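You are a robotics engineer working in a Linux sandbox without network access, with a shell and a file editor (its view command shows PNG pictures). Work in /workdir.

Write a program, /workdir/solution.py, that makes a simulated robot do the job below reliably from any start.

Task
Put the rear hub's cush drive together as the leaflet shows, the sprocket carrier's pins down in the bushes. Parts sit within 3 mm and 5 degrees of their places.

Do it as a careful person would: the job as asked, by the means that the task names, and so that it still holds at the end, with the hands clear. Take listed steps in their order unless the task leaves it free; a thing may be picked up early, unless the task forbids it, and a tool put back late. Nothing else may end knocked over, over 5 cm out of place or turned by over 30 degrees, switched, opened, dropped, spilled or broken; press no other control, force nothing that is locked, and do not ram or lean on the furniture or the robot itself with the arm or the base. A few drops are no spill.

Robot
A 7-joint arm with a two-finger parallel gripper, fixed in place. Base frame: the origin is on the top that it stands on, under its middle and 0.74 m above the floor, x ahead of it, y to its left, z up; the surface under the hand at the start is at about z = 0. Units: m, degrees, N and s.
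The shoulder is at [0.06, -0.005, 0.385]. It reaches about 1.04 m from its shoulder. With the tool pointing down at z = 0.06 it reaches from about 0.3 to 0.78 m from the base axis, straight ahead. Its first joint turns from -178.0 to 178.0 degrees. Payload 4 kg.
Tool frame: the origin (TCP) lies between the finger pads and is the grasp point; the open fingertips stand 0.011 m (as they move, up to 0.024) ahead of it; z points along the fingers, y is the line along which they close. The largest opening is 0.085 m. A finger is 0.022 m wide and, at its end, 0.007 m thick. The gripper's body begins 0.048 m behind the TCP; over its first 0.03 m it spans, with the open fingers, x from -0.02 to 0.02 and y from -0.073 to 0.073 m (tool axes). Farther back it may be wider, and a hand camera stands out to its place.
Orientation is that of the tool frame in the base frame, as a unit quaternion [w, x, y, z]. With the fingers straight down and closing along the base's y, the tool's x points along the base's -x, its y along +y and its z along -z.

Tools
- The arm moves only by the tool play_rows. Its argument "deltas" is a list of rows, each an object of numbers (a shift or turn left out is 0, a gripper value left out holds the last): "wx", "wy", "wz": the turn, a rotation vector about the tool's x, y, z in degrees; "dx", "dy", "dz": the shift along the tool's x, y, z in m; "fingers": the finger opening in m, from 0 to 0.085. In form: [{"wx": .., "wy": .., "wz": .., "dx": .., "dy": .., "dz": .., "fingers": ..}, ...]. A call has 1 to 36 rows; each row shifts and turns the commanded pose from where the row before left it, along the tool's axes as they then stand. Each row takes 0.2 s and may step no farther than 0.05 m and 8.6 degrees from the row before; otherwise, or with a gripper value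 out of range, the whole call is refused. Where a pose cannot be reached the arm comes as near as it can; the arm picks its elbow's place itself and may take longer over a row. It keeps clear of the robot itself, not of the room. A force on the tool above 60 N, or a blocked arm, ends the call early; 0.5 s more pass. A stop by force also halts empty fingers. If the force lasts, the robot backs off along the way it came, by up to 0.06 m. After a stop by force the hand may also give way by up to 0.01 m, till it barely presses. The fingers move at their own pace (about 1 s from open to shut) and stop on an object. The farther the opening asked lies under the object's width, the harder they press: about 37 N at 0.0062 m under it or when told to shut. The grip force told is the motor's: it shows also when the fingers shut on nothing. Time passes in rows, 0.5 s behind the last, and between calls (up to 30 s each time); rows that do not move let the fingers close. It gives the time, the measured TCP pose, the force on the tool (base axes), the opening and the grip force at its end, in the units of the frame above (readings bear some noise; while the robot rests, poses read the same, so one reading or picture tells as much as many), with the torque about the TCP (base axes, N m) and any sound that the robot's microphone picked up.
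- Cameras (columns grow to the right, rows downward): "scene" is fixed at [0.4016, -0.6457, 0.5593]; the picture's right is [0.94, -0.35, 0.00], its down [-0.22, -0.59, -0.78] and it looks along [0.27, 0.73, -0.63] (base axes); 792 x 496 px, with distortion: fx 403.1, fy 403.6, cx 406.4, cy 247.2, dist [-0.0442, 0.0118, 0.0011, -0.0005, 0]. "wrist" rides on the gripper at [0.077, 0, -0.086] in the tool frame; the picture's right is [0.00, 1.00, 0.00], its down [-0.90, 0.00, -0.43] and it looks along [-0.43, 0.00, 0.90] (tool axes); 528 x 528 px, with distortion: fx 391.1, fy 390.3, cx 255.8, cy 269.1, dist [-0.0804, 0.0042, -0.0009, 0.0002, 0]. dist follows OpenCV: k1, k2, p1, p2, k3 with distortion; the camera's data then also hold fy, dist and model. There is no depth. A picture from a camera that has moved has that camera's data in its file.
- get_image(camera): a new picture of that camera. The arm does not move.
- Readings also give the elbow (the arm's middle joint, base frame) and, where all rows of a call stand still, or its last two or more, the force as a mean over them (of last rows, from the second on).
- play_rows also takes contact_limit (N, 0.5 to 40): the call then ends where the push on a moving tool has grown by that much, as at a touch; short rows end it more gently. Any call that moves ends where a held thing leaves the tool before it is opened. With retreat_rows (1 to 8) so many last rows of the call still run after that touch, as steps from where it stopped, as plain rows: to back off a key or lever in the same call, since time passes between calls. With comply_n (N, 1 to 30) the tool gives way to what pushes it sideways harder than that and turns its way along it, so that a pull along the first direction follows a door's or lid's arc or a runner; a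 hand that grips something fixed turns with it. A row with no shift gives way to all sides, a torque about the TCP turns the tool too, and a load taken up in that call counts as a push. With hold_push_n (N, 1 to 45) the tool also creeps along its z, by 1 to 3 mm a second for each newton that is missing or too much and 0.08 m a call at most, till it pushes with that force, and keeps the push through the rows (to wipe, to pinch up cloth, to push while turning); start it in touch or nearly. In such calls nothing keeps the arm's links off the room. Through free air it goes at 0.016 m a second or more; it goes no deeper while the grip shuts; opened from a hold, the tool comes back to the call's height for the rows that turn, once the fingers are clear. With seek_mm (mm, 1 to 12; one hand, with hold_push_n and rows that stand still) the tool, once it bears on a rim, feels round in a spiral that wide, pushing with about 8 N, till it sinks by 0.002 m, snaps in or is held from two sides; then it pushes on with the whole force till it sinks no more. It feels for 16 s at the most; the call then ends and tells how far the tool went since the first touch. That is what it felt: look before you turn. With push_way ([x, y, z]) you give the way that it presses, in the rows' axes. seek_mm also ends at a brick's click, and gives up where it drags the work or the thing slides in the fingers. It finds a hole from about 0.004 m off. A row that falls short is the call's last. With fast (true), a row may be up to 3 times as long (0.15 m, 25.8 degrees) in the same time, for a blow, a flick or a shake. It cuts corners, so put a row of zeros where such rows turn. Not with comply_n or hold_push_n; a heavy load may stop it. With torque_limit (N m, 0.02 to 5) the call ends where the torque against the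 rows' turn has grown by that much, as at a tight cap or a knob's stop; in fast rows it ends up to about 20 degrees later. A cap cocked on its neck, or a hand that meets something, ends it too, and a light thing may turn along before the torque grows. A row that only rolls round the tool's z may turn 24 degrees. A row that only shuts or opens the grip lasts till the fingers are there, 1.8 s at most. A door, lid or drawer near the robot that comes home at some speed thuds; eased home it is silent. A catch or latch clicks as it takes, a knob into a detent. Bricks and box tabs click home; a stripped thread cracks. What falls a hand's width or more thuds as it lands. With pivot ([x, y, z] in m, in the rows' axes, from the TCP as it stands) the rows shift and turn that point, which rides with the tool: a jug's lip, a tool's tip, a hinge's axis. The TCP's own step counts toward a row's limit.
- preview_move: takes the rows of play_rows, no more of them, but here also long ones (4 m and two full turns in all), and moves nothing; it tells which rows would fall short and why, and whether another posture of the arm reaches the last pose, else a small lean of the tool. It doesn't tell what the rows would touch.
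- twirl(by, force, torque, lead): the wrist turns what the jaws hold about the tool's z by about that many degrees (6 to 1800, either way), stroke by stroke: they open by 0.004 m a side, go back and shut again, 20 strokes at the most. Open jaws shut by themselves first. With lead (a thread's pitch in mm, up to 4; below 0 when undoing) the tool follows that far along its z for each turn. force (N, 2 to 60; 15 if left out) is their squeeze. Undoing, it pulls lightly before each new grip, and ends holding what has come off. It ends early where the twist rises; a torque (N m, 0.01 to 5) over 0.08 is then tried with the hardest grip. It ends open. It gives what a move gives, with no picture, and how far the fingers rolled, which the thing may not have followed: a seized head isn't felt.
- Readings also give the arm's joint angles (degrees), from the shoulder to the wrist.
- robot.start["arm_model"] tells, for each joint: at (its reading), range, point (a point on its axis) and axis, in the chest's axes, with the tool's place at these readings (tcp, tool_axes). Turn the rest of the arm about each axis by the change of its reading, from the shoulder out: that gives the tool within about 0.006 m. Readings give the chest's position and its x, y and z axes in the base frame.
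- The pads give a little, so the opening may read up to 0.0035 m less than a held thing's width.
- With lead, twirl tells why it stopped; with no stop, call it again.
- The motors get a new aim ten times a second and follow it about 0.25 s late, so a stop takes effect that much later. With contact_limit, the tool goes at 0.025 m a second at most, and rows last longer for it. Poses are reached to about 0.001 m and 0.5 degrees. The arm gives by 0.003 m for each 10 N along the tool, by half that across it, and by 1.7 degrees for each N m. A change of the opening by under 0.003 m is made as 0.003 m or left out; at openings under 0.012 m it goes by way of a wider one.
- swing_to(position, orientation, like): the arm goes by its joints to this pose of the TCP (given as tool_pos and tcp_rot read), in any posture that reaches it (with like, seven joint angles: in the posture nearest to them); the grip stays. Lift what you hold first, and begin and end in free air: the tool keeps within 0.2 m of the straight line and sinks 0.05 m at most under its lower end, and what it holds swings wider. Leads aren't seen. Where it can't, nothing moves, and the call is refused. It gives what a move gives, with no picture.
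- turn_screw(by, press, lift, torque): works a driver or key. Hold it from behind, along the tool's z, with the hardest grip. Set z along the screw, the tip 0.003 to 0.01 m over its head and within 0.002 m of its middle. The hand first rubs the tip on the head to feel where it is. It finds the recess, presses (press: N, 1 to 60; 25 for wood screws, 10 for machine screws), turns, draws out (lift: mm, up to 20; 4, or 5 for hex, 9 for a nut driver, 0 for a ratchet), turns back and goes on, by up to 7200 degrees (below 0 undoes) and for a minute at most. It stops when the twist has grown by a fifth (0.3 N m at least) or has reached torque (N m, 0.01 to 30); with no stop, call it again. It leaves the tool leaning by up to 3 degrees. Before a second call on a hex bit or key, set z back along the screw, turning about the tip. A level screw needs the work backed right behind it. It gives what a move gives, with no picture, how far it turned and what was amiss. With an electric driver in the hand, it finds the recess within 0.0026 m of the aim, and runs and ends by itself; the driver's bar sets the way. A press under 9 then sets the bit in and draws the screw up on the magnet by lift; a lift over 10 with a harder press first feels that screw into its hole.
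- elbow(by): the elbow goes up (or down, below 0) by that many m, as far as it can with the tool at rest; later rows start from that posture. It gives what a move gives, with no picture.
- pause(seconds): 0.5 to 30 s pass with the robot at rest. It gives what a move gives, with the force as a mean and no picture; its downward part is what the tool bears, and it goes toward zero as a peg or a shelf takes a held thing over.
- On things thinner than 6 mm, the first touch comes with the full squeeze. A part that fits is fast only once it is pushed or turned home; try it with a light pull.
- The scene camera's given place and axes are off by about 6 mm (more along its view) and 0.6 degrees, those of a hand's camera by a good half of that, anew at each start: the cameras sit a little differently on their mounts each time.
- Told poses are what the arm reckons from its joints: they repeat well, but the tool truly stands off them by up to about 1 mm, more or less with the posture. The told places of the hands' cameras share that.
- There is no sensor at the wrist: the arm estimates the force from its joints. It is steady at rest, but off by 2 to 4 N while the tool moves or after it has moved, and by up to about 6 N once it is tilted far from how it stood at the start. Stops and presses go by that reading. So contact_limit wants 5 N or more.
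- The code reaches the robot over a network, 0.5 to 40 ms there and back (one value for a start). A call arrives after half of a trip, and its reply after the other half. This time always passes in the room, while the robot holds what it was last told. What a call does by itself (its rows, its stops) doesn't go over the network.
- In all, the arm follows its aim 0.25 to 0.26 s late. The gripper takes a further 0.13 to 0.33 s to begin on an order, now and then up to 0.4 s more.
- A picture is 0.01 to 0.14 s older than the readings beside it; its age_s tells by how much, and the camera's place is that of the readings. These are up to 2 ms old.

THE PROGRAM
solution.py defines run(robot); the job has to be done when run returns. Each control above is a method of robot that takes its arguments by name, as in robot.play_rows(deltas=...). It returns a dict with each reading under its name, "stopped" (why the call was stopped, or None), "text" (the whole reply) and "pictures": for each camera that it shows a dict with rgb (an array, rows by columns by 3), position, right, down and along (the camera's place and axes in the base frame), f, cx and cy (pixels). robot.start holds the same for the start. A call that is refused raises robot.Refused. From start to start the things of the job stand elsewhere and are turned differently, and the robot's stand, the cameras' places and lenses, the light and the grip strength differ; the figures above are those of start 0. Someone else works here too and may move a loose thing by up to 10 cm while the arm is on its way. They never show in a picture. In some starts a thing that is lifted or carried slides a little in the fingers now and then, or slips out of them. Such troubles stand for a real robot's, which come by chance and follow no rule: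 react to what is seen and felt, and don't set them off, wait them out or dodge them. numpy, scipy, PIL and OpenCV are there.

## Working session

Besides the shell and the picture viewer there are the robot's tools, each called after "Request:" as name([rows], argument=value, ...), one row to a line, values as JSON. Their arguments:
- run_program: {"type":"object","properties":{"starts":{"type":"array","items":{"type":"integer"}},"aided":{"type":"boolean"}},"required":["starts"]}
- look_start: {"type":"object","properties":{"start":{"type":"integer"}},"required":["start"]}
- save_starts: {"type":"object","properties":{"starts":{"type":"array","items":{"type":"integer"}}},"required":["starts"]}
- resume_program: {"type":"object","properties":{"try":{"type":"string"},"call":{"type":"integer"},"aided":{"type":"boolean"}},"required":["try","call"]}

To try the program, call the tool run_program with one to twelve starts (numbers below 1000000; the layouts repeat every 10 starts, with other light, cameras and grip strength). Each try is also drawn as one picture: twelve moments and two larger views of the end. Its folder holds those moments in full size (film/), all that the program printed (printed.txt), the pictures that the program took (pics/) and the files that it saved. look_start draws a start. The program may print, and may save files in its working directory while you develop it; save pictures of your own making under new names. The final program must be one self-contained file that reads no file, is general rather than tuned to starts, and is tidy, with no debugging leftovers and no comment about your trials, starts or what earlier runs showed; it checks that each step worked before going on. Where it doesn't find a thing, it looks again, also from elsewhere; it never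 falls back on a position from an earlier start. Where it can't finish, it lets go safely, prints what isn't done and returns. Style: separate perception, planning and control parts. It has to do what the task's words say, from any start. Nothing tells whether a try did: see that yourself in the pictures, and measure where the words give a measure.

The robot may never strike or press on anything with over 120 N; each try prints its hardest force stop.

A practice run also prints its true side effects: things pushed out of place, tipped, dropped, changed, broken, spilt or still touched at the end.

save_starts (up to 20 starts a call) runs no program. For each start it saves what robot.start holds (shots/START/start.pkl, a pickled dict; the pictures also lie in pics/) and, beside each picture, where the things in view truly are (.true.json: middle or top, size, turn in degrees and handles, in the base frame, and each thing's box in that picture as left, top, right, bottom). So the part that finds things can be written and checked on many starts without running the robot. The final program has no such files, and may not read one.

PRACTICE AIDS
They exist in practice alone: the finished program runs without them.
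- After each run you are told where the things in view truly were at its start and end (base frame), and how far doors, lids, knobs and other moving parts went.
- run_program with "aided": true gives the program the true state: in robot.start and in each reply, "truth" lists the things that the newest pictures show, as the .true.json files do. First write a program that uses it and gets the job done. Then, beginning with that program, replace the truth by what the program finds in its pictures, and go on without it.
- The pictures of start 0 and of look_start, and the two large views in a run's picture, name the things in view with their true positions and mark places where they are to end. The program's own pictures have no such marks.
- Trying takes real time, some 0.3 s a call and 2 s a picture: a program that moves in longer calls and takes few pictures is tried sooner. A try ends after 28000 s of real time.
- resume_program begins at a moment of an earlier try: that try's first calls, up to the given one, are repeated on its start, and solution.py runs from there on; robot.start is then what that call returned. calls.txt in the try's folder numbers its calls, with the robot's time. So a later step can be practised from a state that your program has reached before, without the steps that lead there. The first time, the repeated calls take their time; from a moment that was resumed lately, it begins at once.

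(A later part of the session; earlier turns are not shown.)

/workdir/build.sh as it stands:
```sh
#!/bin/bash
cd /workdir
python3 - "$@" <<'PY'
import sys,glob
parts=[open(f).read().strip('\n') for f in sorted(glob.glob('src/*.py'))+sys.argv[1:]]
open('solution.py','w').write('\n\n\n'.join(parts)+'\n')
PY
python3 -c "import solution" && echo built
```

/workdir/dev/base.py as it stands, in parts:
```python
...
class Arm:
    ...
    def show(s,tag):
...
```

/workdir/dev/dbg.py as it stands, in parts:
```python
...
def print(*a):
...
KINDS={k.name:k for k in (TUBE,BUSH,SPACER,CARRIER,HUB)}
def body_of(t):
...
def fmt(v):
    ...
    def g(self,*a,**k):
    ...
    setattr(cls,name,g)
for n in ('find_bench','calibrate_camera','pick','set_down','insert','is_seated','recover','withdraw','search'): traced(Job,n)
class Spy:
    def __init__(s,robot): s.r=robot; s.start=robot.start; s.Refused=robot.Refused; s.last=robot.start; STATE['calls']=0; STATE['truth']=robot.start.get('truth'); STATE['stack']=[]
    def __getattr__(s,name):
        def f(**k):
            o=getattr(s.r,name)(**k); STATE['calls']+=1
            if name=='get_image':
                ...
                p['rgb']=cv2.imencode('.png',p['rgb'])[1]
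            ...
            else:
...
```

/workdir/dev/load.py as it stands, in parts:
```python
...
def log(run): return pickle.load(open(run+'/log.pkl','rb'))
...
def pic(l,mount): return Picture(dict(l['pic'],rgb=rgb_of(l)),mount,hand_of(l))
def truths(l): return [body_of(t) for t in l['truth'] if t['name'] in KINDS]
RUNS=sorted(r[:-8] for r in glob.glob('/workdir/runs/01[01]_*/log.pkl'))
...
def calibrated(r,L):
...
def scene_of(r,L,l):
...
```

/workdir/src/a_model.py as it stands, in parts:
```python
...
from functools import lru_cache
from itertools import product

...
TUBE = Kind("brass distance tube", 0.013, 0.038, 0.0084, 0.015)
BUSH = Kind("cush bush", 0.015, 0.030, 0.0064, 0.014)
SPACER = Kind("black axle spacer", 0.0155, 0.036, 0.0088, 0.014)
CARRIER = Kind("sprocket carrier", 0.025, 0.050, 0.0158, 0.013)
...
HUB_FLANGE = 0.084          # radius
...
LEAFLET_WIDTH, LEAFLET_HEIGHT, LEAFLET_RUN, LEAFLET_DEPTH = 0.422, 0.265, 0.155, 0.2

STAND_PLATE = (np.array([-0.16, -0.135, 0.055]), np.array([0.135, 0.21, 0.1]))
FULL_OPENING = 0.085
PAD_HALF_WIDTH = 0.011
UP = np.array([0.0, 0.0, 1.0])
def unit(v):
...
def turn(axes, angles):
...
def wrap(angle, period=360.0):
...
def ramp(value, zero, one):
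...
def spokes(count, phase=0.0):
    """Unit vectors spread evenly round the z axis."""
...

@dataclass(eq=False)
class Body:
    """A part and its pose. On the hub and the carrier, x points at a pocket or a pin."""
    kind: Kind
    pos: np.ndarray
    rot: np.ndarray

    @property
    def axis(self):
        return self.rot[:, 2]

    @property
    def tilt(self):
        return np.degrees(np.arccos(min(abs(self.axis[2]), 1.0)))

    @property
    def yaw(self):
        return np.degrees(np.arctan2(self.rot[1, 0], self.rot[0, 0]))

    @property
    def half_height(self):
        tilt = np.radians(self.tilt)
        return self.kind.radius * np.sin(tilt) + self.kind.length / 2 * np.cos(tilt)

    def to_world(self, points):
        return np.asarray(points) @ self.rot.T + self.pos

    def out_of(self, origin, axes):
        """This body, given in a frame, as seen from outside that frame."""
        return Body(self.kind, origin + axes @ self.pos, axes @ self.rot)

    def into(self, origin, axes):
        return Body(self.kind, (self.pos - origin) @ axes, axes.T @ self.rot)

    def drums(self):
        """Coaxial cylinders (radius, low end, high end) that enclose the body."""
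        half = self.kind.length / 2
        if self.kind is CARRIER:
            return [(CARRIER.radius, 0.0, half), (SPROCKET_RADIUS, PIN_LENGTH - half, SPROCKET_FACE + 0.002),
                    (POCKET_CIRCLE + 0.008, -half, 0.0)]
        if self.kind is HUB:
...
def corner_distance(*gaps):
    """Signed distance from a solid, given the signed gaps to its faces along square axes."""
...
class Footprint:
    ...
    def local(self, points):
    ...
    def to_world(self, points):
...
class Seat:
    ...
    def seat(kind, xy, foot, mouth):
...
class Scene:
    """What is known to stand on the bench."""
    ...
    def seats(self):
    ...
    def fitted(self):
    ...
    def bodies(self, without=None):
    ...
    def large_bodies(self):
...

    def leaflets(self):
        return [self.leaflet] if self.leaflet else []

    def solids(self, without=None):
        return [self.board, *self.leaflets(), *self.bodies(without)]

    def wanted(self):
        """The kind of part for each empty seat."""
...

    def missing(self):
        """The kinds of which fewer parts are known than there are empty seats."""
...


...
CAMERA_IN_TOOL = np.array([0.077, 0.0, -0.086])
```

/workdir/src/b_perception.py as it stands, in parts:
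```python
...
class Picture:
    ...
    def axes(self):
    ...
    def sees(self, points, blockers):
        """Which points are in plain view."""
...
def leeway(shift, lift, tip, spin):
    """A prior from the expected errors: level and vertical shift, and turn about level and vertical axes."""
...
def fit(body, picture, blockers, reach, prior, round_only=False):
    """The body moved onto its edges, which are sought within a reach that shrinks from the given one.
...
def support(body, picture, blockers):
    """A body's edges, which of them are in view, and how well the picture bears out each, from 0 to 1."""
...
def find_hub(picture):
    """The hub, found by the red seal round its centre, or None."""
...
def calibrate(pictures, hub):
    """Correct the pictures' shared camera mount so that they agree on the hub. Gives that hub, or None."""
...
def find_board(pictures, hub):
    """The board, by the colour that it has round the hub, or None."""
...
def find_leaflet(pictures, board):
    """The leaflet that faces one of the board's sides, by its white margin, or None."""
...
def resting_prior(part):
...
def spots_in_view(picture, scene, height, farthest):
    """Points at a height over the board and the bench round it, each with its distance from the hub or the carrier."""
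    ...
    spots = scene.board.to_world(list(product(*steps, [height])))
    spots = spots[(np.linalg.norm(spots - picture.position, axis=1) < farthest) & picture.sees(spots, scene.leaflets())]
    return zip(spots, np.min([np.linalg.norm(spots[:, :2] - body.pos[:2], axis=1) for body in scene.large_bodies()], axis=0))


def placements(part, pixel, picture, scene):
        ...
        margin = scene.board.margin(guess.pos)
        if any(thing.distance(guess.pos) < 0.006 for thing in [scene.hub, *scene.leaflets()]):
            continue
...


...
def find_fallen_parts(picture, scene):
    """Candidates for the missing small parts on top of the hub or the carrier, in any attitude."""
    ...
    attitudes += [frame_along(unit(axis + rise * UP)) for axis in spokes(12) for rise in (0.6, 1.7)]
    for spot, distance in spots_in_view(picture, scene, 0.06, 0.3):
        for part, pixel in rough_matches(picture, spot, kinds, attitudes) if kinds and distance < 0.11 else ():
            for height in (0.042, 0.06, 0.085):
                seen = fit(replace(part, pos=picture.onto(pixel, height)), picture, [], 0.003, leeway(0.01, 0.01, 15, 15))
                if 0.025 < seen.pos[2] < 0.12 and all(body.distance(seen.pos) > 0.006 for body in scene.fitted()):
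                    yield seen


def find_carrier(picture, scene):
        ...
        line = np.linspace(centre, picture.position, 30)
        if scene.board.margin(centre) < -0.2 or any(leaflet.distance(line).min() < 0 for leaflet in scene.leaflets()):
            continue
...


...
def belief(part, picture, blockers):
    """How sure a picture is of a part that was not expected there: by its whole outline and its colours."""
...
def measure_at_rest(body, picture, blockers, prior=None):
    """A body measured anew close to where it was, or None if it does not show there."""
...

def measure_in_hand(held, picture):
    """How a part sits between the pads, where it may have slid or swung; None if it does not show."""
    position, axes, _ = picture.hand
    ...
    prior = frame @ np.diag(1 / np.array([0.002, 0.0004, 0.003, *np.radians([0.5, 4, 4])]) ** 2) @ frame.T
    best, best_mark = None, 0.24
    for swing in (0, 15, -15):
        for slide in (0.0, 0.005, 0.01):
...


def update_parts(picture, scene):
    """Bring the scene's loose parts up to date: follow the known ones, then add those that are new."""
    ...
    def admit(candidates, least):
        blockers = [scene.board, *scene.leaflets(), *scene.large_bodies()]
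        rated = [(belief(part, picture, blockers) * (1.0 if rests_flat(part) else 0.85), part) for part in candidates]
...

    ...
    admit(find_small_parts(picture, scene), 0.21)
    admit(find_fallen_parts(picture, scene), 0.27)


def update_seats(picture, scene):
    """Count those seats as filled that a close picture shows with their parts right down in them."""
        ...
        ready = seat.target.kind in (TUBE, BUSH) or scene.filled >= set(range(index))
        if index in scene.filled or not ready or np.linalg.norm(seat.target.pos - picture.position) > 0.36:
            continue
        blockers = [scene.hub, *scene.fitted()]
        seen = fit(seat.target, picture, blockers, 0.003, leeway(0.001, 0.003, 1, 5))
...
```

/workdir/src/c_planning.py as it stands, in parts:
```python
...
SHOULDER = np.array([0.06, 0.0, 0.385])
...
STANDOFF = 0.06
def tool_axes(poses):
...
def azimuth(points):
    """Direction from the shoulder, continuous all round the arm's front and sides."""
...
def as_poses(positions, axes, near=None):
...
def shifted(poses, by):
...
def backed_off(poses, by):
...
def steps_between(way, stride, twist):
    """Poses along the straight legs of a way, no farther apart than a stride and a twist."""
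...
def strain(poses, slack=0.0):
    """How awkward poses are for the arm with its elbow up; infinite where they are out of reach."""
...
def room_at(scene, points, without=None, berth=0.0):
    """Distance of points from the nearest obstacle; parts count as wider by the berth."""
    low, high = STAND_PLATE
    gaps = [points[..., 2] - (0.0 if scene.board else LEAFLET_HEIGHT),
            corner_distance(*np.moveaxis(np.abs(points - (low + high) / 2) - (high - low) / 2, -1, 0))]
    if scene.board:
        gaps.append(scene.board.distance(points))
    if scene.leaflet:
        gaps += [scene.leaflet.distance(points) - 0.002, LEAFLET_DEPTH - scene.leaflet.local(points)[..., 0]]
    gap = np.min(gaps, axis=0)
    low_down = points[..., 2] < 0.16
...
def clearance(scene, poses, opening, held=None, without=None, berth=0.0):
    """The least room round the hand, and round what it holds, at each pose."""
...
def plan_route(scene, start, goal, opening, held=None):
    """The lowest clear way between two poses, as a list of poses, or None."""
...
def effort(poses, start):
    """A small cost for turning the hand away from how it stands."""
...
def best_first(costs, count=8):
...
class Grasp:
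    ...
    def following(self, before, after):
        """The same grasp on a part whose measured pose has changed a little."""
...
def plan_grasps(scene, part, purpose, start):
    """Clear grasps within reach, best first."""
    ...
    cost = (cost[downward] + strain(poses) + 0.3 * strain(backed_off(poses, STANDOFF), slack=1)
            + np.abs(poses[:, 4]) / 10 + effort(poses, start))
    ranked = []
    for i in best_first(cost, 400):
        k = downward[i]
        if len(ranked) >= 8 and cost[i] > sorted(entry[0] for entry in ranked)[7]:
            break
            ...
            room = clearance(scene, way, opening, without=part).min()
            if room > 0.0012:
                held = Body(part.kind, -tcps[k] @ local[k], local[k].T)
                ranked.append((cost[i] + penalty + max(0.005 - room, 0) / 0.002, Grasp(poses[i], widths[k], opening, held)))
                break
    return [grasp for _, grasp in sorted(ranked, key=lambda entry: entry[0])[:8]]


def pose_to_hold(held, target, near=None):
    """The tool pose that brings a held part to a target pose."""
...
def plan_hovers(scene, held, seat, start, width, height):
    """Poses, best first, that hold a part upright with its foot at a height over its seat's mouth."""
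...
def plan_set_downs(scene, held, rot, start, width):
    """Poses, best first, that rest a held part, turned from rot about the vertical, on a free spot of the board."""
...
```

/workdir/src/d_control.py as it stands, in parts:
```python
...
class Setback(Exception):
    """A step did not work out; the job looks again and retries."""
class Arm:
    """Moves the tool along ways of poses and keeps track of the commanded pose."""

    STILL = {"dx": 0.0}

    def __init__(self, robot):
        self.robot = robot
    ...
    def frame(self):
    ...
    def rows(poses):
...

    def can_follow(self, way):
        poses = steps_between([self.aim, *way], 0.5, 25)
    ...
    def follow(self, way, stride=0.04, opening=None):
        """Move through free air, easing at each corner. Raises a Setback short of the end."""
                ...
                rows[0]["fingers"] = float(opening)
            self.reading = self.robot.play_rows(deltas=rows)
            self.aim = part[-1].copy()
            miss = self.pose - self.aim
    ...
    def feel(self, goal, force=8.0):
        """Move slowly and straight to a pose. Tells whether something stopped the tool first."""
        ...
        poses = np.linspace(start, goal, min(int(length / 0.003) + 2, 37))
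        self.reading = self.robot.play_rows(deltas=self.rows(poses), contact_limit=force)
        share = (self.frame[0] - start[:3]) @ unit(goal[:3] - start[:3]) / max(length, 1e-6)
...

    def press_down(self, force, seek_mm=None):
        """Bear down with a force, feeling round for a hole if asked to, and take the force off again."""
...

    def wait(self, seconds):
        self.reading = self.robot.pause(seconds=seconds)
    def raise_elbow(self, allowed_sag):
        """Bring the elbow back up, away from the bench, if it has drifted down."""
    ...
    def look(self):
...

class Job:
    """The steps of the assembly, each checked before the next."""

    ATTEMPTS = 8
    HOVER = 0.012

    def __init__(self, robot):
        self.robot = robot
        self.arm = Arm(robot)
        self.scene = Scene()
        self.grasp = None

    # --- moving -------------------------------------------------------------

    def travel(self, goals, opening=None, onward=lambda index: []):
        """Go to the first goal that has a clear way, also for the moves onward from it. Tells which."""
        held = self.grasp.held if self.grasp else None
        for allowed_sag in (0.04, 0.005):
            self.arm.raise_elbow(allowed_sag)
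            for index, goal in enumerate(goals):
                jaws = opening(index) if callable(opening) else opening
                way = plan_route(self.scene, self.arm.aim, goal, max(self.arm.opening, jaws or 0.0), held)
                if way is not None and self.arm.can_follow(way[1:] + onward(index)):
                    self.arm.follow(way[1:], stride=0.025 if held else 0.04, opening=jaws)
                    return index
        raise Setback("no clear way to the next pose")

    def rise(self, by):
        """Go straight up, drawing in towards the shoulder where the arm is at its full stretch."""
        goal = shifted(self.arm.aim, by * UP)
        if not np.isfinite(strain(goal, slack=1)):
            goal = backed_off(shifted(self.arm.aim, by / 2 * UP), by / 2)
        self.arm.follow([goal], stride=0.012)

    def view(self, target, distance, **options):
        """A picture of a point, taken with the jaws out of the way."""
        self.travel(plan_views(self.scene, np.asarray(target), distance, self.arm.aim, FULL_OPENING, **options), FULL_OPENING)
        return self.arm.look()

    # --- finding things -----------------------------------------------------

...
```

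View /workdir/pics/sheet.png

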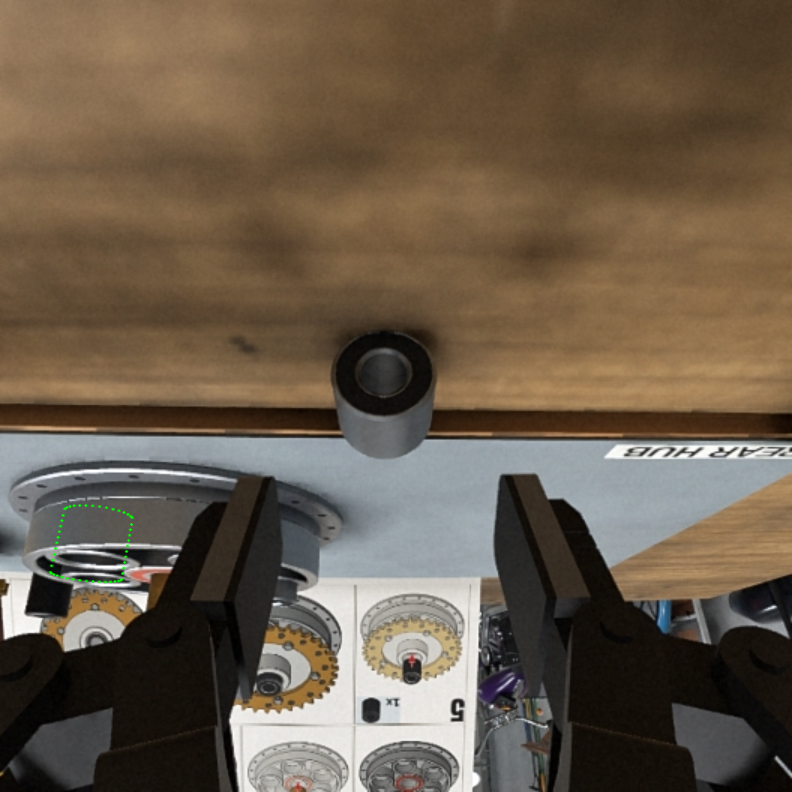

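```bash
cd /workdir; python3 - <<'E'
s=open('src/b_perception.py').read()
s=s.replace('''        if index in scene.filled or not ready or np.linalg.norm(seat.target.pos - picture.position) > 0.36:
            continue
''','''        sight = picture.position - seat.target.pos
        if index in scene.filled or not ready or np.linalg.norm(sight) > 0.36 or unit(sight)[2] < 0.7:
            continue
''')
s=s.replace('''    for spot, distance in spots_in_view(picture, scene, 0.06, 0.3):
''','''    behind = [support(fit(body, picture, [], 0.002, resting_prior(body)), picture, []) for body in scene.large_bodies()]
    points, marks = np.vstack([edges[:, :3] for edges, _, _ in behind]), np.concatenate([marks for _, _, marks in behind])
    for spot, distance in spots_in_view(picture, scene, 0.06, 0.3):
''')
s=s.replace('''                if 0.025 < seen.pos[2] < 0.12 and all(body.distance(seen.pos) > 0.006 for body in scene.fitted()):
                    yield seen
''','''                hidden = picture.sees(points, []) & ~picture.sees(points, [seen])
                DBG.append((seen,hidden.sum(),np.sum(marks[hidden] > 0.3)))
                if (0.025 < seen.pos[2] < 0.12 and np.sum(marks[hidden] > 0.3) <= 0.25 * hidden.sum()
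                        and all(body.distance(seen.pos) > 0.006 for body in scene.fitted())):
                    yield seen
''')
open('src/b_perception.py','w').write(s+'\nDBG=[]\n')
E
cat > /tmp/t18.py <<'E'
exec(open('/workdir/dev/load.py').read())
for r in RUNS[int(sys.argv[1])::2]:
    L=log(r); m=calibrated(r,L)
    for i,l in enumerate(L):
        if l['held'] or l['tag'] not in ('is_seated','calibrate_camera','recover'): continue
        p=pic(l,m); s=scene_of(r,L,l); update_seats(p,s); s.loose=[b for b in truths(l) if b.kind is CARRIER and 6 not in s.filled]; DBG.clear()
        C=list(find_fallen_parts(p,s)); blk=[s.board,*s.large_bodies()]
        for c,n,k in DBG:
            if c in C and belief(c,p,blk)>.25: print(r[-3:],i,c.kind.name[:5],((c.pos-s.hub.pos*[1,1,0])*1e3).round(),round(c.tilt),'bel %.2f'%belief(c,p,blk),n,k,s.filled)
E
(python3 /tmp/t18.py 0 > /tmp/o0 2>&1 & python3 /tmp/t18.py 1 > /tmp/o1 2>&1; wait); cat /tmp/o0 /tmp/o1 | cut -c1-260 | sort -t'l' -k2 | tail -40
```

```text
107 4 cush  [  4. 121.  26.] 1 bel 0.60 0 0 set()
107 4 cush  [  4. 121.  27.] 1 bel 0.60 0 0 set()
107 4 cush  [  4. 121.  27.] 1 bel 0.60 0 0 set()
107 7 cush  [  4. 121.  27.] 1 bel 0.60 0 0 set()
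107 7 cush  [  4. 121.  27.] 1 bel 0.60 0 0 set()
109 2 cush  [-87. 131.  27.] 1 bel 0.60 0 0 set()
101 2 cush  [-78. 134.  26.] 1 bel 0.61 0 0 set()
104 4 cush  [-77. 126.  27.] 1 bel 0.61 0 0 set()
108 5 cush  [ 28. 136.  29.] 0 bel 0.61 0 0 set()
107 12 cush  [  4. 121.  26.] 1 bel 0.61 0 0 {0}
107 12 cush  [  4. 121.  26.] 1 bel 0.61 0 0 {0}
107 12 cush  [  4. 121.  27.] 1 bel 0.61 0 0 {0}
108 5 cush  [ 29. 137.  28.] 0 bel 0.62 0 0 set()
108 2 cush  [ 29. 137.  27.] 0 bel 0.65 0 0 set()
108 2 cush  [ 29. 137.  28.] 0 bel 0.65 0 0 set()
107 41 black [  37. -201.   50.] 15 bel 0.35 0 0 {0, 1, 2, 3, 4, 5}
107 41 black [  38. -202.   48.] 15 bel 0.27 0 0 {0, 1, 2, 3, 4, 5}
108 2 black [ 33. 116.  53.] 28 bel 0.26 0 0 set()
103 5 black [ 98. -43.  63.] 37 bel 0.27 0 0 set()
103 5 black [ 99. -44.  62.] 15 bel 0.27 0 0 set()
104 4 black [-60. 106.  54.] 33 bel 0.28 0 0 set()
101 2 black [-68. 119.  46.] 59 bel 0.27 0 0 set()
104 4 black [-72. 119.  35.] 25 bel 0.26 0 0 set()
109 2 black [-79. 120.  42.] 60 bel 0.30 0 0 set()
103 47 black [106. -43.  54.] 68 bel 0.31 0 0 {0, 1, 2, 3, 4, 5, 6}
103 17 black [107. -35.  62.] 11 bel 0.26 0 0 {0, 1}
104 7 black [109.   1.  52.] 69 bel 0.33 0 0 set()
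103 5 black [109. -51.  51.] 9 bel 0.28 0 0 set()
104 6 black [117.   7.  51.] 68 bel 0.35 0 0 set()
103 17 black [124. -52.  33.] 61 bel 0.31 0 0 {0, 1}
103 5 black [127. -55.  30.] 6 bel 0.62 0 0 set()
104 7 black [129.  -1.  31.] 65 bel 0.32 0 0 set()
103 5 black [130. -56.  27.] 1 bel 0.72 0 0 set()
103 47 black [130. -57.  27.] 1 bel 0.67 0 0 {0, 1, 2, 3, 4, 5, 6}
103 5 black [131. -56.  27.] 1 bel 0.72 0 0 set()
103 47 black [131. -57.  26.] 1 bel 0.48 0 0 {0, 1, 2, 3, 4, 5, 6}
104 6 black [134.  -2.  27.] 1 bel 0.75 0 0 set()
104 6 black [134.  -3.  26.] 1 bel 0.76 0 0 set()
104 7 black [77. -5. 90.] 38 bel 0.44 0 0 set()
104 6 black [89. 18. 91.] 50 bel 0.27 0 0 set()
```

```bash
cd /workdir; python3 - <<'E'
s=open('src/b_perception.py').read()
s=s.replace("                DBG.append((seen,hidden.sum(),np.sum(marks[hidden] > 0.3)))\n","").replace('\nDBG=[]\n','')
s=s.replace("def update_parts(picture, scene):","def update_parts(picture, scene, also_on_top):")
s=s.replace("    admit(find_fallen_parts(picture, scene), 0.27)\n","    if also_on_top and scene.missing():\n        admit(find_fallen_parts(picture, scene), 0.25)\n")
open('src/b_perception.py','w').write(s)

s=open('src/c_planning.py').read()
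s=s.replace('''            + np.abs(poses[:, 4]) / 10 + effort(poses, start))
    ranked = []
''','''            + np.abs(poses[:, 4]) / 10 + effort(poses, start))
    for failed in scene.misgrips:
        cost += 1.5 * (np.linalg.norm(poses[:, :3] - failed[:3], axis=1) < 0.02) * (effort(poses, failed) < 0.1)
    ranked = []
''')
s=s.replace('''            if room > 0.0012:
                held = Body(part.kind, -tcps[k] @ local[k], local[k].T)
                ranked.append((cost[i] + penalty + max(0.005 - room, 0) / 0.002, Grasp(poses[i], widths[k], opening, held)))
                break
''','''            if room > 0.0012:
                sight_line = np.linspace(part.pos, poses[i, :3] + axes[k] @ CAMERA_IN_TOOL, 25)
                penalty += (max(0.005 - room, 0) / 0.002 + 2 * ramp(room_at(scene, sight_line, without=part).min(), 0.008, 0.0)
                            + ramp(clearance(scene, way, opening, without=part, berth=0.01).min(), 0.0, -0.008))
                held = Body(part.kind, -tcps[k] @ local[k], local[k].T)
                ranked.append((cost[i] + penalty, Grasp(poses[i], widths[k], opening, held)))
                break
''')
open('src/c_planning.py','w').write(s)
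E
grep -n "def plan_views" -A3 src/c_planning.py; cat dev/layouts.json | python3 -c "
import json,sys
for i,l in enumerate(json.load(sys.stdin)):
    print(i,[(t['name'].split()[-1][:4],[round(x,3) for x in t['centre']],t.get('tilt')) for t in l if 'hub' in t['name'] or 'carrier' in t['name']])"
```

```text
162:def plan_views(scene, target, distance, start, opening, heading=None, slant=10.0):
163-    """Poses, best first, from which the hand camera sees a point above the fingers.
164-
165-    The slant is the wanted angle between the line of sight and the vertical.
0 [('carr', [0.287, 0.148, 0.037], 0), ('boar', [0.24, 0.38, 0.006], 0), ('hub', [0.205, 0.38, 0.028], 0)]
1 [('carr', [0.315, 0.209, 0.037], 0), ('hub', [0.255, 0.43, 0.028], 0), ('boar', [0.29, 0.43, 0.006], 0)]
2 [('carr', [0.24, 0.23, 0.037], 0), ('boar', [0.24, 0.43, 0.006], 0), ('hub', [0.205, 0.43, 0.028], 0)]
3 [('carr', [0.377, 0.191, 0.037], 0), ('boar', [0.29, 0.43, 0.006], 0), ('hub', [0.255, 0.43, 0.028], 0)]
4 [('carr', [0.291, 0.168, 0.037], 0), ('hub', [0.205, 0.43, 0.028], 0), ('boar', [0.24, 0.43, 0.006], 0)]
5 [('carr', [0.24, 0.23, 0.037], 0), ('hub', [0.205, 0.43, 0.028], 0), ('boar', [0.24, 0.43, 0.006], 0)]
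6 [('carr', [0.29, 0.18, 0.037], 0), ('hub', [0.255, 0.38, 0.028], 0), ('boar', [0.29, 0.38, 0.006], 0)]
7 [('carr', [0.19, 0.28, 0.037], 0), ('hub', [0.155, 0.48, 0.028], 0), ('boar', [0.19, 0.48, 0.006], 0)]
8 [('carr', [0.242, 0.151, 0.036], 2), ('hub', [0.155, 0.43, 0.028], 0), ('boar', [0.19, 0.43, 0.006], 0)]
9 [('carr', [0.29, 0.28, 0.037], 0), ('hub', [0.255, 0.48, 0.028], 0), ('boar', [0.29, 0.48, 0.006], 0)]
```

```bash
cd /workdir; python3 - <<'E'
s=open('src/a_model.py').read()
s=s.replace('''STAND_PLATE = (np.array([-0.16, -0.135, 0.055]), np.array([0.135, 0.21, 0.1]))
''','')
s=s.replace('''@dataclass(eq=False)
class Seat:''','''class StandPlate:
    """The plate at the arm's foot, which juts out over the bench."""
    MIDDLE, HALF_SIZE = np.array([-0.0125, 0.0375, 0.0775]), np.array([0.1475, 0.1725, 0.0225])

    def distance(self, points):
        return corner_distance(*np.moveaxis(np.abs(points - self.MIDDLE) - self.HALF_SIZE, -1, 0))


@dataclass(eq=False)
class Seat:''')
s=s.replace('''    def leaflets(self):
        return [self.leaflet] if self.leaflet else []

    def solids(self, without=None):
        return [self.board, *self.leaflets(), *self.bodies(without)]
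''','''    def fixtures(self):
        return [thing for thing in (StandPlate(), self.board, self.leaflet) if thing]

    def solids(self, without=None):
        return self.fixtures() + self.bodies(without)
''')
open('src/a_model.py','w').write(s)

s=open('src/b_perception.py').read()
s=s.replace("picture.sees(spots, scene.leaflets())","picture.sees(spots, scene.fixtures())")
s=s.replace("for thing in [scene.hub, *scene.leaflets()]","for thing in [scene.hub, *scene.fixtures()]")
s=s.replace("any(leaflet.distance(line).min() < 0 for leaflet in scene.leaflets())","any(thing.distance(line).min() < 0 for thing in scene.fixtures())")
s=s.replace("blockers = [scene.board, *scene.leaflets(), *scene.large_bodies()]","blockers = scene.fixtures() + scene.large_bodies()")
open('src/b_perception.py','w').write(s)

s=open('src/c_planning.py').read()
s=s.replace('''    low, high = STAND_PLATE
    gaps = [points[..., 2] - (0.0 if scene.board else LEAFLET_HEIGHT),
            corner_distance(*np.moveaxis(np.abs(points - (low + high) / 2) - (high - low) / 2, -1, 0))]
    if scene.board:
        gaps.append(scene.board.distance(points))
    if scene.leaflet:
        gaps += [scene.leaflet.distance(points) - 0.002, LEAFLET_DEPTH - scene.leaflet.local(points)[..., 0]]
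''','''    gaps = [points[..., 2] - (0.0 if scene.board else LEAFLET_HEIGHT), *[thing.distance(points) for thing in scene.fixtures()]]
    if scene.leaflet:
        gaps += [scene.leaflet.distance(points) - 0.002, LEAFLET_DEPTH - scene.leaflet.local(points)[..., 0]]
''')
a=s.index('def plan_views'); b=s.index('@dataclass(eq=False)\nclass Grasp')
s=s[:a]+'''@dataclass(eq=False)
class View:
    """A wish for a picture. The slant is the angle between the line of sight and the vertical."""
    target: np.ndarray
    distance: float
    slant: float = 10.0
    heading: float = None
    fallen_parts: bool = False      # whether to look on top of the hub and the carrier, too


def plan_views(scene, view, start):
    """Poses, best first, from which the hand camera has the view's target above the open fingers."""
    sight = unit(np.array([-0.3, 0.0, 0.95]))
    axes = tool_axes(np.array([[0, 0, 0, h, 0, lean] for h in range(0, 360, 15) for lean in range(-48, 25, 8)], float))
    cameras = view.target - view.distance * axes @ sight
    poses = as_poses(cameras - axes @ CAMERA_IN_TOOL, axes)
    cost = strain(poses) + np.abs(np.degrees(np.arccos(-(axes @ sight)[:, 2])) - view.slant) / 15
    cost += effort(poses, start) if view.heading is None else np.abs(wrap(poses[:, 3] - view.heading)) / 25
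    keep = np.isfinite(cost)
    poses, cameras, cost = poses[keep], cameras[keep], cost[keep]
    if not len(poses):
        return []
    cost[clearance(scene, poses, FULL_OPENING) < 0.02] = np.inf
    if scene.leaflet:
        cost[scene.leaflet.distance(np.linspace(view.target, cameras, 12)).min(axis=0) < 0] = np.inf
    return [poses[index] for index in best_first(cost)]


def plan_search(scene):
    """Rounds of views: over the board, along its edges, on top of the hub and the carrier, then farther out."""
    def grid(xs, ys, distance, slant):
        return [View(spot, distance, slant) for spot in scene.board.to_world(list(product(xs, ys, [0.0])))]

    yield grid((-0.22, 0.0, 0.22), [0.0], 0.4, 5)
    yield grid((-0.3, -0.1, 0.1, 0.3), (-0.15, 0.15), 0.27, 10)
    yield [View(body.pos, 0.22, 15, azimuth(body.pos) + heading, fallen_parts=True)
           for body in scene.large_bodies() for heading in (-120, -240)]
    yield grid((-0.45, -0.22, 0.0, 0.22, 0.45), (-0.3, 0.3), 0.32, 20) + grid((-0.45, 0.45), (-0.1, 0.1), 0.32, 20)


'''+s[b:]
s=s.replace('''def pose_to_hold(''','''def plan_pick(scene, kind, start, last_resort=False):
    """The part to take on the way to fitting one of a kind, and what for; None if there is none.

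    As a last resort come parts that the hand has missed often, and the neighbours of those that it can't get at.
    """
    def misgrips(part):
        return sum(np.linalg.norm(pose[:2] - part.pos[:2]) < 0.04 for pose in scene.misgrips)

    def rank(part):
        away = np.linalg.norm(part.pos[:2] - scene.hub.pos[:2])
        return misgrips(part) // 2, away > HUB_FLANGE, part.tilt > 30, away

    parts = sorted((part for part in scene.loose if part.kind is kind and (last_resort or misgrips(part) < 4)), key=rank)
    options = [(part, "fit" if part.tilt < 30 else "stand") for part in parts]
    options += [(part, "shift") for part in parts if part.kind is not CARRIER]
    if last_resort:
        options += [(other, "fit" if other.tilt < 30 else "shift") for part in parts for other in scene.loose
                    if other is not part and other.distance(part.pos) < 0.06]
    return next((option for option in options if plan_grasps(scene, *option, start)), None)


def pose_to_hold(''')
open('src/c_planning.py','w').write(s)

s=open('src/d_control.py').read()
s=s.replace('''    def can_follow(self, way):''','''    def play(self, rows, **options):
        try:
            self.reading = self.robot.play_rows(deltas=rows, **options)
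        except self.robot.Refused as refusal:
            self.aim = self.pose
            raise Setback(f"a move was refused ({refusal})") from refusal

    def can_follow(self, way):''')
s=s.replace("            self.reading = self.robot.play_rows(deltas=rows)\n            self.aim = part","            self.play(rows)\n            self.aim = part")
s=s.replace("self.reading = self.robot.play_rows(deltas=self.rows(poses), contact_limit=force)","self.play(self.rows(poses), contact_limit=force)")
a=s.index("    def press_down"); b=s.index("    def wait(")
s=s[:a]+'''    def seek(self):
        """Bear down lightly and feel round for a hole, then take the force off again."""
        down = -UP @ tool_axes(self.aim)
        self.play([{"dx": 0.0}] * 8, hold_push_n=10, push_way=down.tolist(), seek_mm=4)
        for _ in range(6):
            push = self.reading["wrist_force"][2]
            if push < 4:
                break
            self.play([dict(zip(("dx", "dy", "dz"), map(float, -0.0003 * push * down)))])
        self.aim = self.pose

    def set_jaws(self, opening):
        self.play([{"fingers": float(np.clip(opening, 0.0, FULL_OPENING))}])

'''+s[b:]
s=s.replace('''    STILL = {"dx": 0.0}

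''','')
s=s[:s.index('class Job:')]+'''class Job:
    """The steps of the assembly, each checked before the next."""

    SETBACKS = 10       # in a row, before giving up
    HOVER = 0.012

    def __init__(self, robot):
        self.arm = Arm(robot)
        self.scene = Scene()
        self.grasp = None

    # --- moving -------------------------------------------------------------

    def travel(self, goals, openings=None, onward=lambda index: []):
        """Go to the first goal that has a clear way, also for the moves onward from it. Tells which."""
        held = self.grasp.held if self.grasp else None
        for allowed_sag in (0.04, 0.005) if goals else ():
            self.arm.raise_elbow(allowed_sag)
            for index, goal in enumerate(goals):
                jaws = openings[index] if openings else None
                way = plan_route(self.scene, self.arm.aim, goal, max(self.arm.opening, jaws or 0.0), held)
                if way is not None and self.arm.can_follow(way[1:] + onward(index)):
                    self.arm.follow(way[1:], stride=0.025 if held else 0.04, opening=jaws)
                    return index
        raise Setback("there is no clear way to the next pose")

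    def rise(self, by):
        """Go straight up, drawing in towards the shoulder where the arm is at its full stretch."""
        goal = shifted(self.arm.aim, by * UP)
        if not np.isfinite(strain(goal, slack=1)):
            goal = backed_off(shifted(self.arm.aim, by / 2 * UP), by / 2)
        if by > 0:
            self.arm.follow([goal], stride=0.012)

    def pictures(self, views):
        """Pictures from those of the views that can be reached."""
        for view in views:
            goals = plan_views(self.scene, view, self.arm.aim)
            try:
                self.travel(goals, [FULL_OPENING] * len(goals))
            except Setback:
                continue
            yield self.arm.look()

    # --- finding things -----------------------------------------------------

    def find_bench(self):
        """Find the hub, the board under it and the leaflet from high up. Gives the pictures that show them."""
        self.rise(0.35 - self.arm.aim[2])
        arc = SHOULDER * [1, 1, 0] + 0.42 * spokes(9, azimuth(self.arm.aim))[[0, 1, -1, 2, -2, 3, -3]]
        for first in self.pictures(View(spot, 0.55) for spot in arc):
            guess, pictures, hub, board, leaflet = find_hub(first), [first], None, None, None
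            headings = azimuth(guess.pos) + np.array([-100, -260, -180]) if guess else []
            for picture in self.pictures(View(guess.pos, 0.55, 0, heading) for heading in headings):
                pictures.append(picture)
                hub = find_hub(picture) or hub
                if hub and len(pictures) > 2:
                    board = find_board(pictures, hub)
                    leaflet = board and find_leaflet(pictures, board)
                if leaflet:
                    break
            if board:
                self.scene.hub, self.scene.board, self.scene.leaflet = hub, board, leaflet
                return pictures
        raise Setback("the hub and its board were not found")

    def calibrate_camera(self):
        """Look at the hub from all round to learn how the hand camera truly sits. Gives the pictures."""
        pictures, centre = [], self.scene.hub.pos
        wishes = ((-290, 0.24), (-215, 0.2), (-140, 0.24), (-65, 0.2), (-180, 0.3), (-100, 0.3), (-260, 0.3))
        for picture in self.pictures(View(centre, distance, 17, azimuth(centre) + heading) for heading, distance in wishes):
            pictures.append(picture)
            hub = calibrate(pictures, self.scene.hub) if len(pictures) >= 4 else None
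            if hub:
                self.scene.hub = hub
                return pictures
        raise Setback("the hand camera could not be calibrated on the hub")

    def survey(self):
        """Learn where everything stands."""
        scene = self.scene
        pictures = self.find_bench() + self.calibrate_camera()
        scene.board = find_board(pictures, scene.hub) or scene.board
        scene.leaflet = find_leaflet(pictures, scene.board) or scene.leaflet
        for picture in pictures:
            self.observe(picture)
        self.search(lambda: not scene.missing())

    def observe(self, picture, fallen_parts=False):
        update_seats(picture, self.scene)
        update_parts(picture, self.scene, fallen_parts)

    def look_at(self, view):
        for picture in self.pictures([view]):
            self.observe(picture, view.fallen_parts)

    def search(self, find):
        """Look over the bench, the nearest views of each round first, until find() gives something."""
        found = find()
        for views in plan_search(self.scene):
            while views and not found:
                views.sort(key=lambda view: np.linalg.norm(view.target[:2] - self.arm.aim[:2]))
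                self.look_at(views.pop(0))
                found = find()
        return found

    def confirm(self, indices):
        """Look at the hub, from other sides if need be, until these seats are seen to hold their parts."""
        self.scene.filled -= indices
        top = self.scene.seats[max(indices)].target
        views = [View(np.append(self.scene.hub.pos[:2], top.pos[2]), 0.2, 20, self.arm.aim[3] + swing) for swing in (0, 90, -90)]
        for picture in chain([self.arm.look()], self.pictures(views)):
            update_seats(picture, self.scene)
            if indices <= self.scene.filled:
                return
        raise Setback(f"the {self.scene.wanted()[0].name} is not down in its seat")

    # --- handling -----------------------------------------------------------

    def approach(self, part, purpose):
        """Bring the hand close to a part, looking at it again from there. Gives the part and its grasp."""
        for _ in range(3):
            grasps = plan_grasps(self.scene, part, purpose, self.arm.aim)
            grasp = grasps[self.travel([backed_off(g.pose, STANDOFF) for g in grasps], [g.opening for g in grasps],
                                       lambda i: [grasps[i].pose, shifted(grasps[i].pose, 0.03 * UP)])]
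            self.observe(self.arm.look())
            planned, part = part, self.scene.recognise(part)
            if part is None:
                raise Setback(f"the {planned.kind.name} is not as it was seen")
            grasp = grasp.following(planned, part)
            room = clearance(self.scene, steps_between([self.arm.aim, grasp.pose], 0.01, 5), grasp.opening, without=part)
            if np.linalg.norm(part.pos - planned.pos) < 0.008 and room.min() > 0.001:
                return part, grasp
        self.scene.misgrips.append(grasp.pose)
        raise Setback(f"there is no clear grasp on the {part.kind.name}")

    def close_on(self, part, grasp):
        """Put the fingers round a part, check in a picture that it is between them, and shut them on it."""
        self.arm.follow([backed_off(grasp.pose, 0.04)], stride=0.012)
        if self.arm.feel(grasp.pose):
            raise Setback(f"the hand met something on its way to the {part.kind.name}")
        seen = measure_at_rest(part, self.arm.look(), self.scene.solids(without=part))
        if seen is None:
            raise Setback(f"the {part.kind.name} is not between the fingers")
        pose = grasp.following(part, seen).pose
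        if np.linalg.norm(pose[:2] - self.arm.pose[:2]) > 0.0015:
            self.arm.feel(pose)
        self.arm.set_jaws(0.0)
        if not -0.004 < self.arm.opening - grasp.width < 0.003:
            self.arm.set_jaws(grasp.opening)
            raise Setback(f"the jaws did not shut on the {part.kind.name}")

    def pick(self, part, purpose):
        part, grasp = self.approach(part, purpose)
        try:
            self.close_on(part, grasp)
        except Setback:
            self.scene.misgrips.append(grasp.pose)
            self.arm.follow([backed_off(self.arm.aim, 0.03)], stride=0.012)
            raise
        self.scene.loose.remove(part)
        self.grasp = grasp
        self.rise(0.05)

    @property
    def holding(self):
        return self.grasp is not None and self.arm.opening > self.grasp.width - 0.004

    @property
    def held_part(self):
        """The held part in the base frame."""
        if not self.holding:
            raise Setback(f"the {self.grasp.held.kind.name} slipped out of the fingers")
        return self.grasp.held.out_of(*self.arm.frame)

    def check_hold(self):
        """Measure how the part sits in the hand now. Gives the picture."""
        picture = self.arm.look()
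        self.grasp.held = measure_in_hand(self.held_part, picture) or self.grasp.held
        return picture

    def let_go(self):
        self.arm.set_jaws(self.grasp.width + 0.01)
        self.grasp = None
        self.rise(0.06)

    def set_down(self, upright):
        """Rest the held part on a free spot of the board, on end or lying as it is."""
        held, width = self.grasp.held, self.grasp.width
        poses = plan_set_downs(self.scene, held, np.eye(3), self.arm.aim, width) if upright else []
        poses = poses or plan_set_downs(self.scene, held, self.held_part.rot, self.arm.aim, width)
        pose = poses[self.travel([shifted(pose, 0.025 * UP) for pose in poses], onward=lambda i: [poses[i]])]
        target = held.out_of(pose[:3], tool_axes(pose))
        self.check_hold()
        pose = pose_to_hold(self.grasp.held, target, near=pose[3])
        self.arm.follow([shifted(pose, 0.012 * UP)], stride=0.012)
        self.arm.feel(shifted(pose, -0.004 * UP), force=6)
        self.scene.loose.append(replace(target, pos=np.append(self.held_part.pos[:2], target.pos[2])))
        self.let_go()

    def free_hand(self):
        """Put down what is held, on a free spot or else straight below, and lift the open hand."""
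        if self.holding:
            with suppress(Setback):
                self.set_down(upright=True)
        for _ in range(4):
            if not self.holding or self.arm.feel(shifted(self.arm.aim, -0.1 * UP), force=6):
                break
        if self.grasp:
            self.let_go()

    def line_up(self, index):
        """Bring the held part just over its seat, measuring both in the same picture."""
        scene, kind = self.scene, self.grasp.held.kind
        for _ in range(4):
            picture = self.check_hold()
            part, level = self.held_part, leeway(0.005, 1e-5, 0.01, 5)
            if kind in (TUBE, BUSH):
                scene.hub = measure_at_rest(scene.hub, picture, [part, *scene.fitted()], level) or scene.hub
            seat = scene.seats[index]
            centre = seat.target.pos[:2]
            if kind is SPACER:
                carrier = scene.seats[index - 1].target
                centre = (measure_at_rest(carrier, picture, [part], level) or carrier).pos[:2]
            spin = part.yaw + (wrap(seat.target.yaw - part.yaw, 72) if kind is CARRIER else 0.0)
            target = Body(kind, np.append(centre, seat.mouth + 0.005 + kind.length / 2), turn("z", spin))
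            pose = pose_to_hold(self.grasp.held, target, near=self.arm.aim[3])
            if np.linalg.norm(part.pos[:2] - centre) < 0.003 and part.tilt < 3:
                return self.arm.follow([pose], stride=0.006)
            self.arm.follow([shifted(pose, (self.HOVER - 0.005) * UP)], stride=0.006)
        raise Setback(f"the {kind.name} could not be lined up with its seat")

    def insert(self, index):
        """Lower the held part into its seat as far as the fingers allow, and let go of it."""
        kind, seat = self.grasp.held.kind, self.scene.seats[index]
        hovers = plan_hovers(self.scene, self.grasp.held, seat, self.arm.aim, self.grasp.width, self.HOVER)
        self.travel(hovers, onward=lambda i: [shifted(hovers[i], -0.03 * UP)])
        full = seat.mouth - (seat.target.pos[2] - kind.length / 2)
        enough = full - 0.004 if kind is CARRIER else 0.005

        def depth():
            return seat.mouth - (self.held_part.pos[2] - kind.length / 2)

        def lower():
            way = np.linspace(self.arm.aim, shifted(self.arm.aim, (depth() - full - 0.003) * UP), 40)
            free = np.cumprod(clearance(self.scene, way, self.grasp.width + 0.007) > 0.0015).sum()
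            self.arm.feel(way[max(free, 1) - 1])

        for attempt in range(4):
            self.line_up(index)
            lower()
            if attempt and depth() < enough:
                self.arm.seek()
            if depth() >= enough:
                return self.let_go()
            self.arm.follow([shifted(self.arm.aim, (depth() + self.HOVER) * UP)], stride=0.006)
        raise Setback(f"the {kind.name} did not go into its seat")

    # --- the job ------------------------------------------------------------

    def advance(self):
        """Fill the first empty seat, or get a part ready for that."""
        scene, kind = self.scene, self.scene.wanted()[0]
        choice = self.search(lambda: kind not in scene.wanted() or plan_pick(scene, kind, self.arm.aim))
        if kind not in scene.wanted():
            return
        choice = choice or plan_pick(scene, kind, self.arm.aim, last_resort=True)
        if not choice:
            raise Setback(f"no {kind.name} was found that can be grasped")
        part, purpose = choice
        self.pick(part, purpose)
        if purpose != "fit" or part.kind is not kind:
            return self.set_down(upright=purpose != "shift")
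        index = scene.next_seat()
        self.insert(index)
        self.confirm(scene.exposed(scene.filled | {index}))

    def recover(self):
        """Get the hand free and clear, and see where things are now."""
        spot = np.append(self.arm.pose[:2], 0.03)
        self.free_hand()
        self.rise(0.1 - self.arm.aim[2])
        self.look_at(View(spot, 0.24, 10, fallen_parts=True))
        if self.scene.missing():
            self.look_at(View(spot, 0.27, 15, self.arm.aim[3] + 120, fallen_parts=True))
        self.search(lambda: not self.scene.missing())

    def assemble(self):
        """Work on until all seats are filled, recovering from setbacks as long as the job gets on."""
        step, most_filled, setbacks, steps = self.survey, 0, 0, 0
        while step != self.advance or self.scene.wanted():
            try:
                step()
                step = self.advance
            except Setback as setback:
                print(f"Looking again: {setback}.")
                setbacks += 1
                step = step if step == self.survey else self.recover
            steps += 1
            if len(self.scene.filled) > most_filled:
                most_filled, setbacks, steps = len(self.scene.filled), 0, 0
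            if setbacks >= self.SETBACKS or steps >= 3 * self.SETBACKS:
                return

    def withdraw(self):
        with suppress(Setback):
            self.free_hand()
            self.rise(0.25 - self.arm.aim[2])


def run(robot):
    job = Job(robot)
    try:
        job.assemble()
    finally:
        job.withdraw()
    if job.scene.hub is None:
        print("Not done: the hub was not found, so nothing is fitted.")
    elif job.scene.wanted():
        print(f"Not done. Still to fit: {', '.join(kind.name for kind in job.scene.wanted())}.")
    else:
        print("The cush drive is together.")
'''
open('src/d_control.py','w').write(s)

s=open('src/a_model.py').read()
s=s.replace("from itertools import product","from itertools import chain, product")
s=s.replace('''    def missing(self):''','''    def next_seat(self):
        return min(set(range(len(self.seats))) - self.filled)

    def exposed(self, filled):
        """Those of some filled seats that the carrier does not cover."""
        return {index for index in filled if self.seats[index].target.kind in (CARRIER, SPACER)} or filled

    def recognise(self, part):
        """The loose part that is this one measured anew, or None."""
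        alike = [other for other in self.loose if other.kind is part.kind and abs(other.axis @ part.axis) > 0.9]
        return next((other for other in alike if np.linalg.norm(other.pos - part.pos) < 0.02), None)

    def missing(self):''')
open('src/a_model.py','w').write(s)

s=open('src/b_perception.py').read()
s=s.replace('''def measure_in_hand(held, picture):
    """How a part sits between the pads, where it may have slid or swung; None if it does not show."""''','''def measure_in_hand(part, picture):
    """The tool-frame pose of a part between the pads, where it may have slid or swung; None if it does not show."""''')
s=s.replace("    best, best_mark = None, 0.24\n","    held, best, best_mark = part.into(position, axes), None, 0.24\n")
open('src/b_perception.py','w').write(s)

s=open('dev/dbg.py').read()
s=s.replace("('find_bench','calibrate_camera','pick','set_down','insert','is_seated','recover','withdraw','search')","('find_bench','calibrate_camera','pick','set_down','insert','confirm','recover','withdraw','search')")
s=s.replace('''class Spy:''','''_observe=Job.observe
def observe(self,picture,*a):
    _observe(self,picture,*a)
    msg=''
    if STATE['truth']:
        T=[body_of(t) for t in STATE['truth'] if t['name'] in KINDS]
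        same=lambda c,b:c.kind is b.kind and np.linalg.norm(c.pos-b.pos)<.007 and abs(c.axis@b.axis)>.9
        msg='FALSE '+str([fmt(c) for c in self.scene.loose if not any(same(c,b) for b in T)])
    print('      observe',len(self.scene.loose),sorted(self.scene.filled),[k.name[:5] for k in self.scene.missing()],msg if len(msg)>9 else '')
Job.observe=observe
class Spy:''')
open('dev/dbg.py','w').write(s)
E
./build.sh dev/dbg.py; python3 -m pyflakes solution.py 2>/dev/null | head
```

```text
built
```

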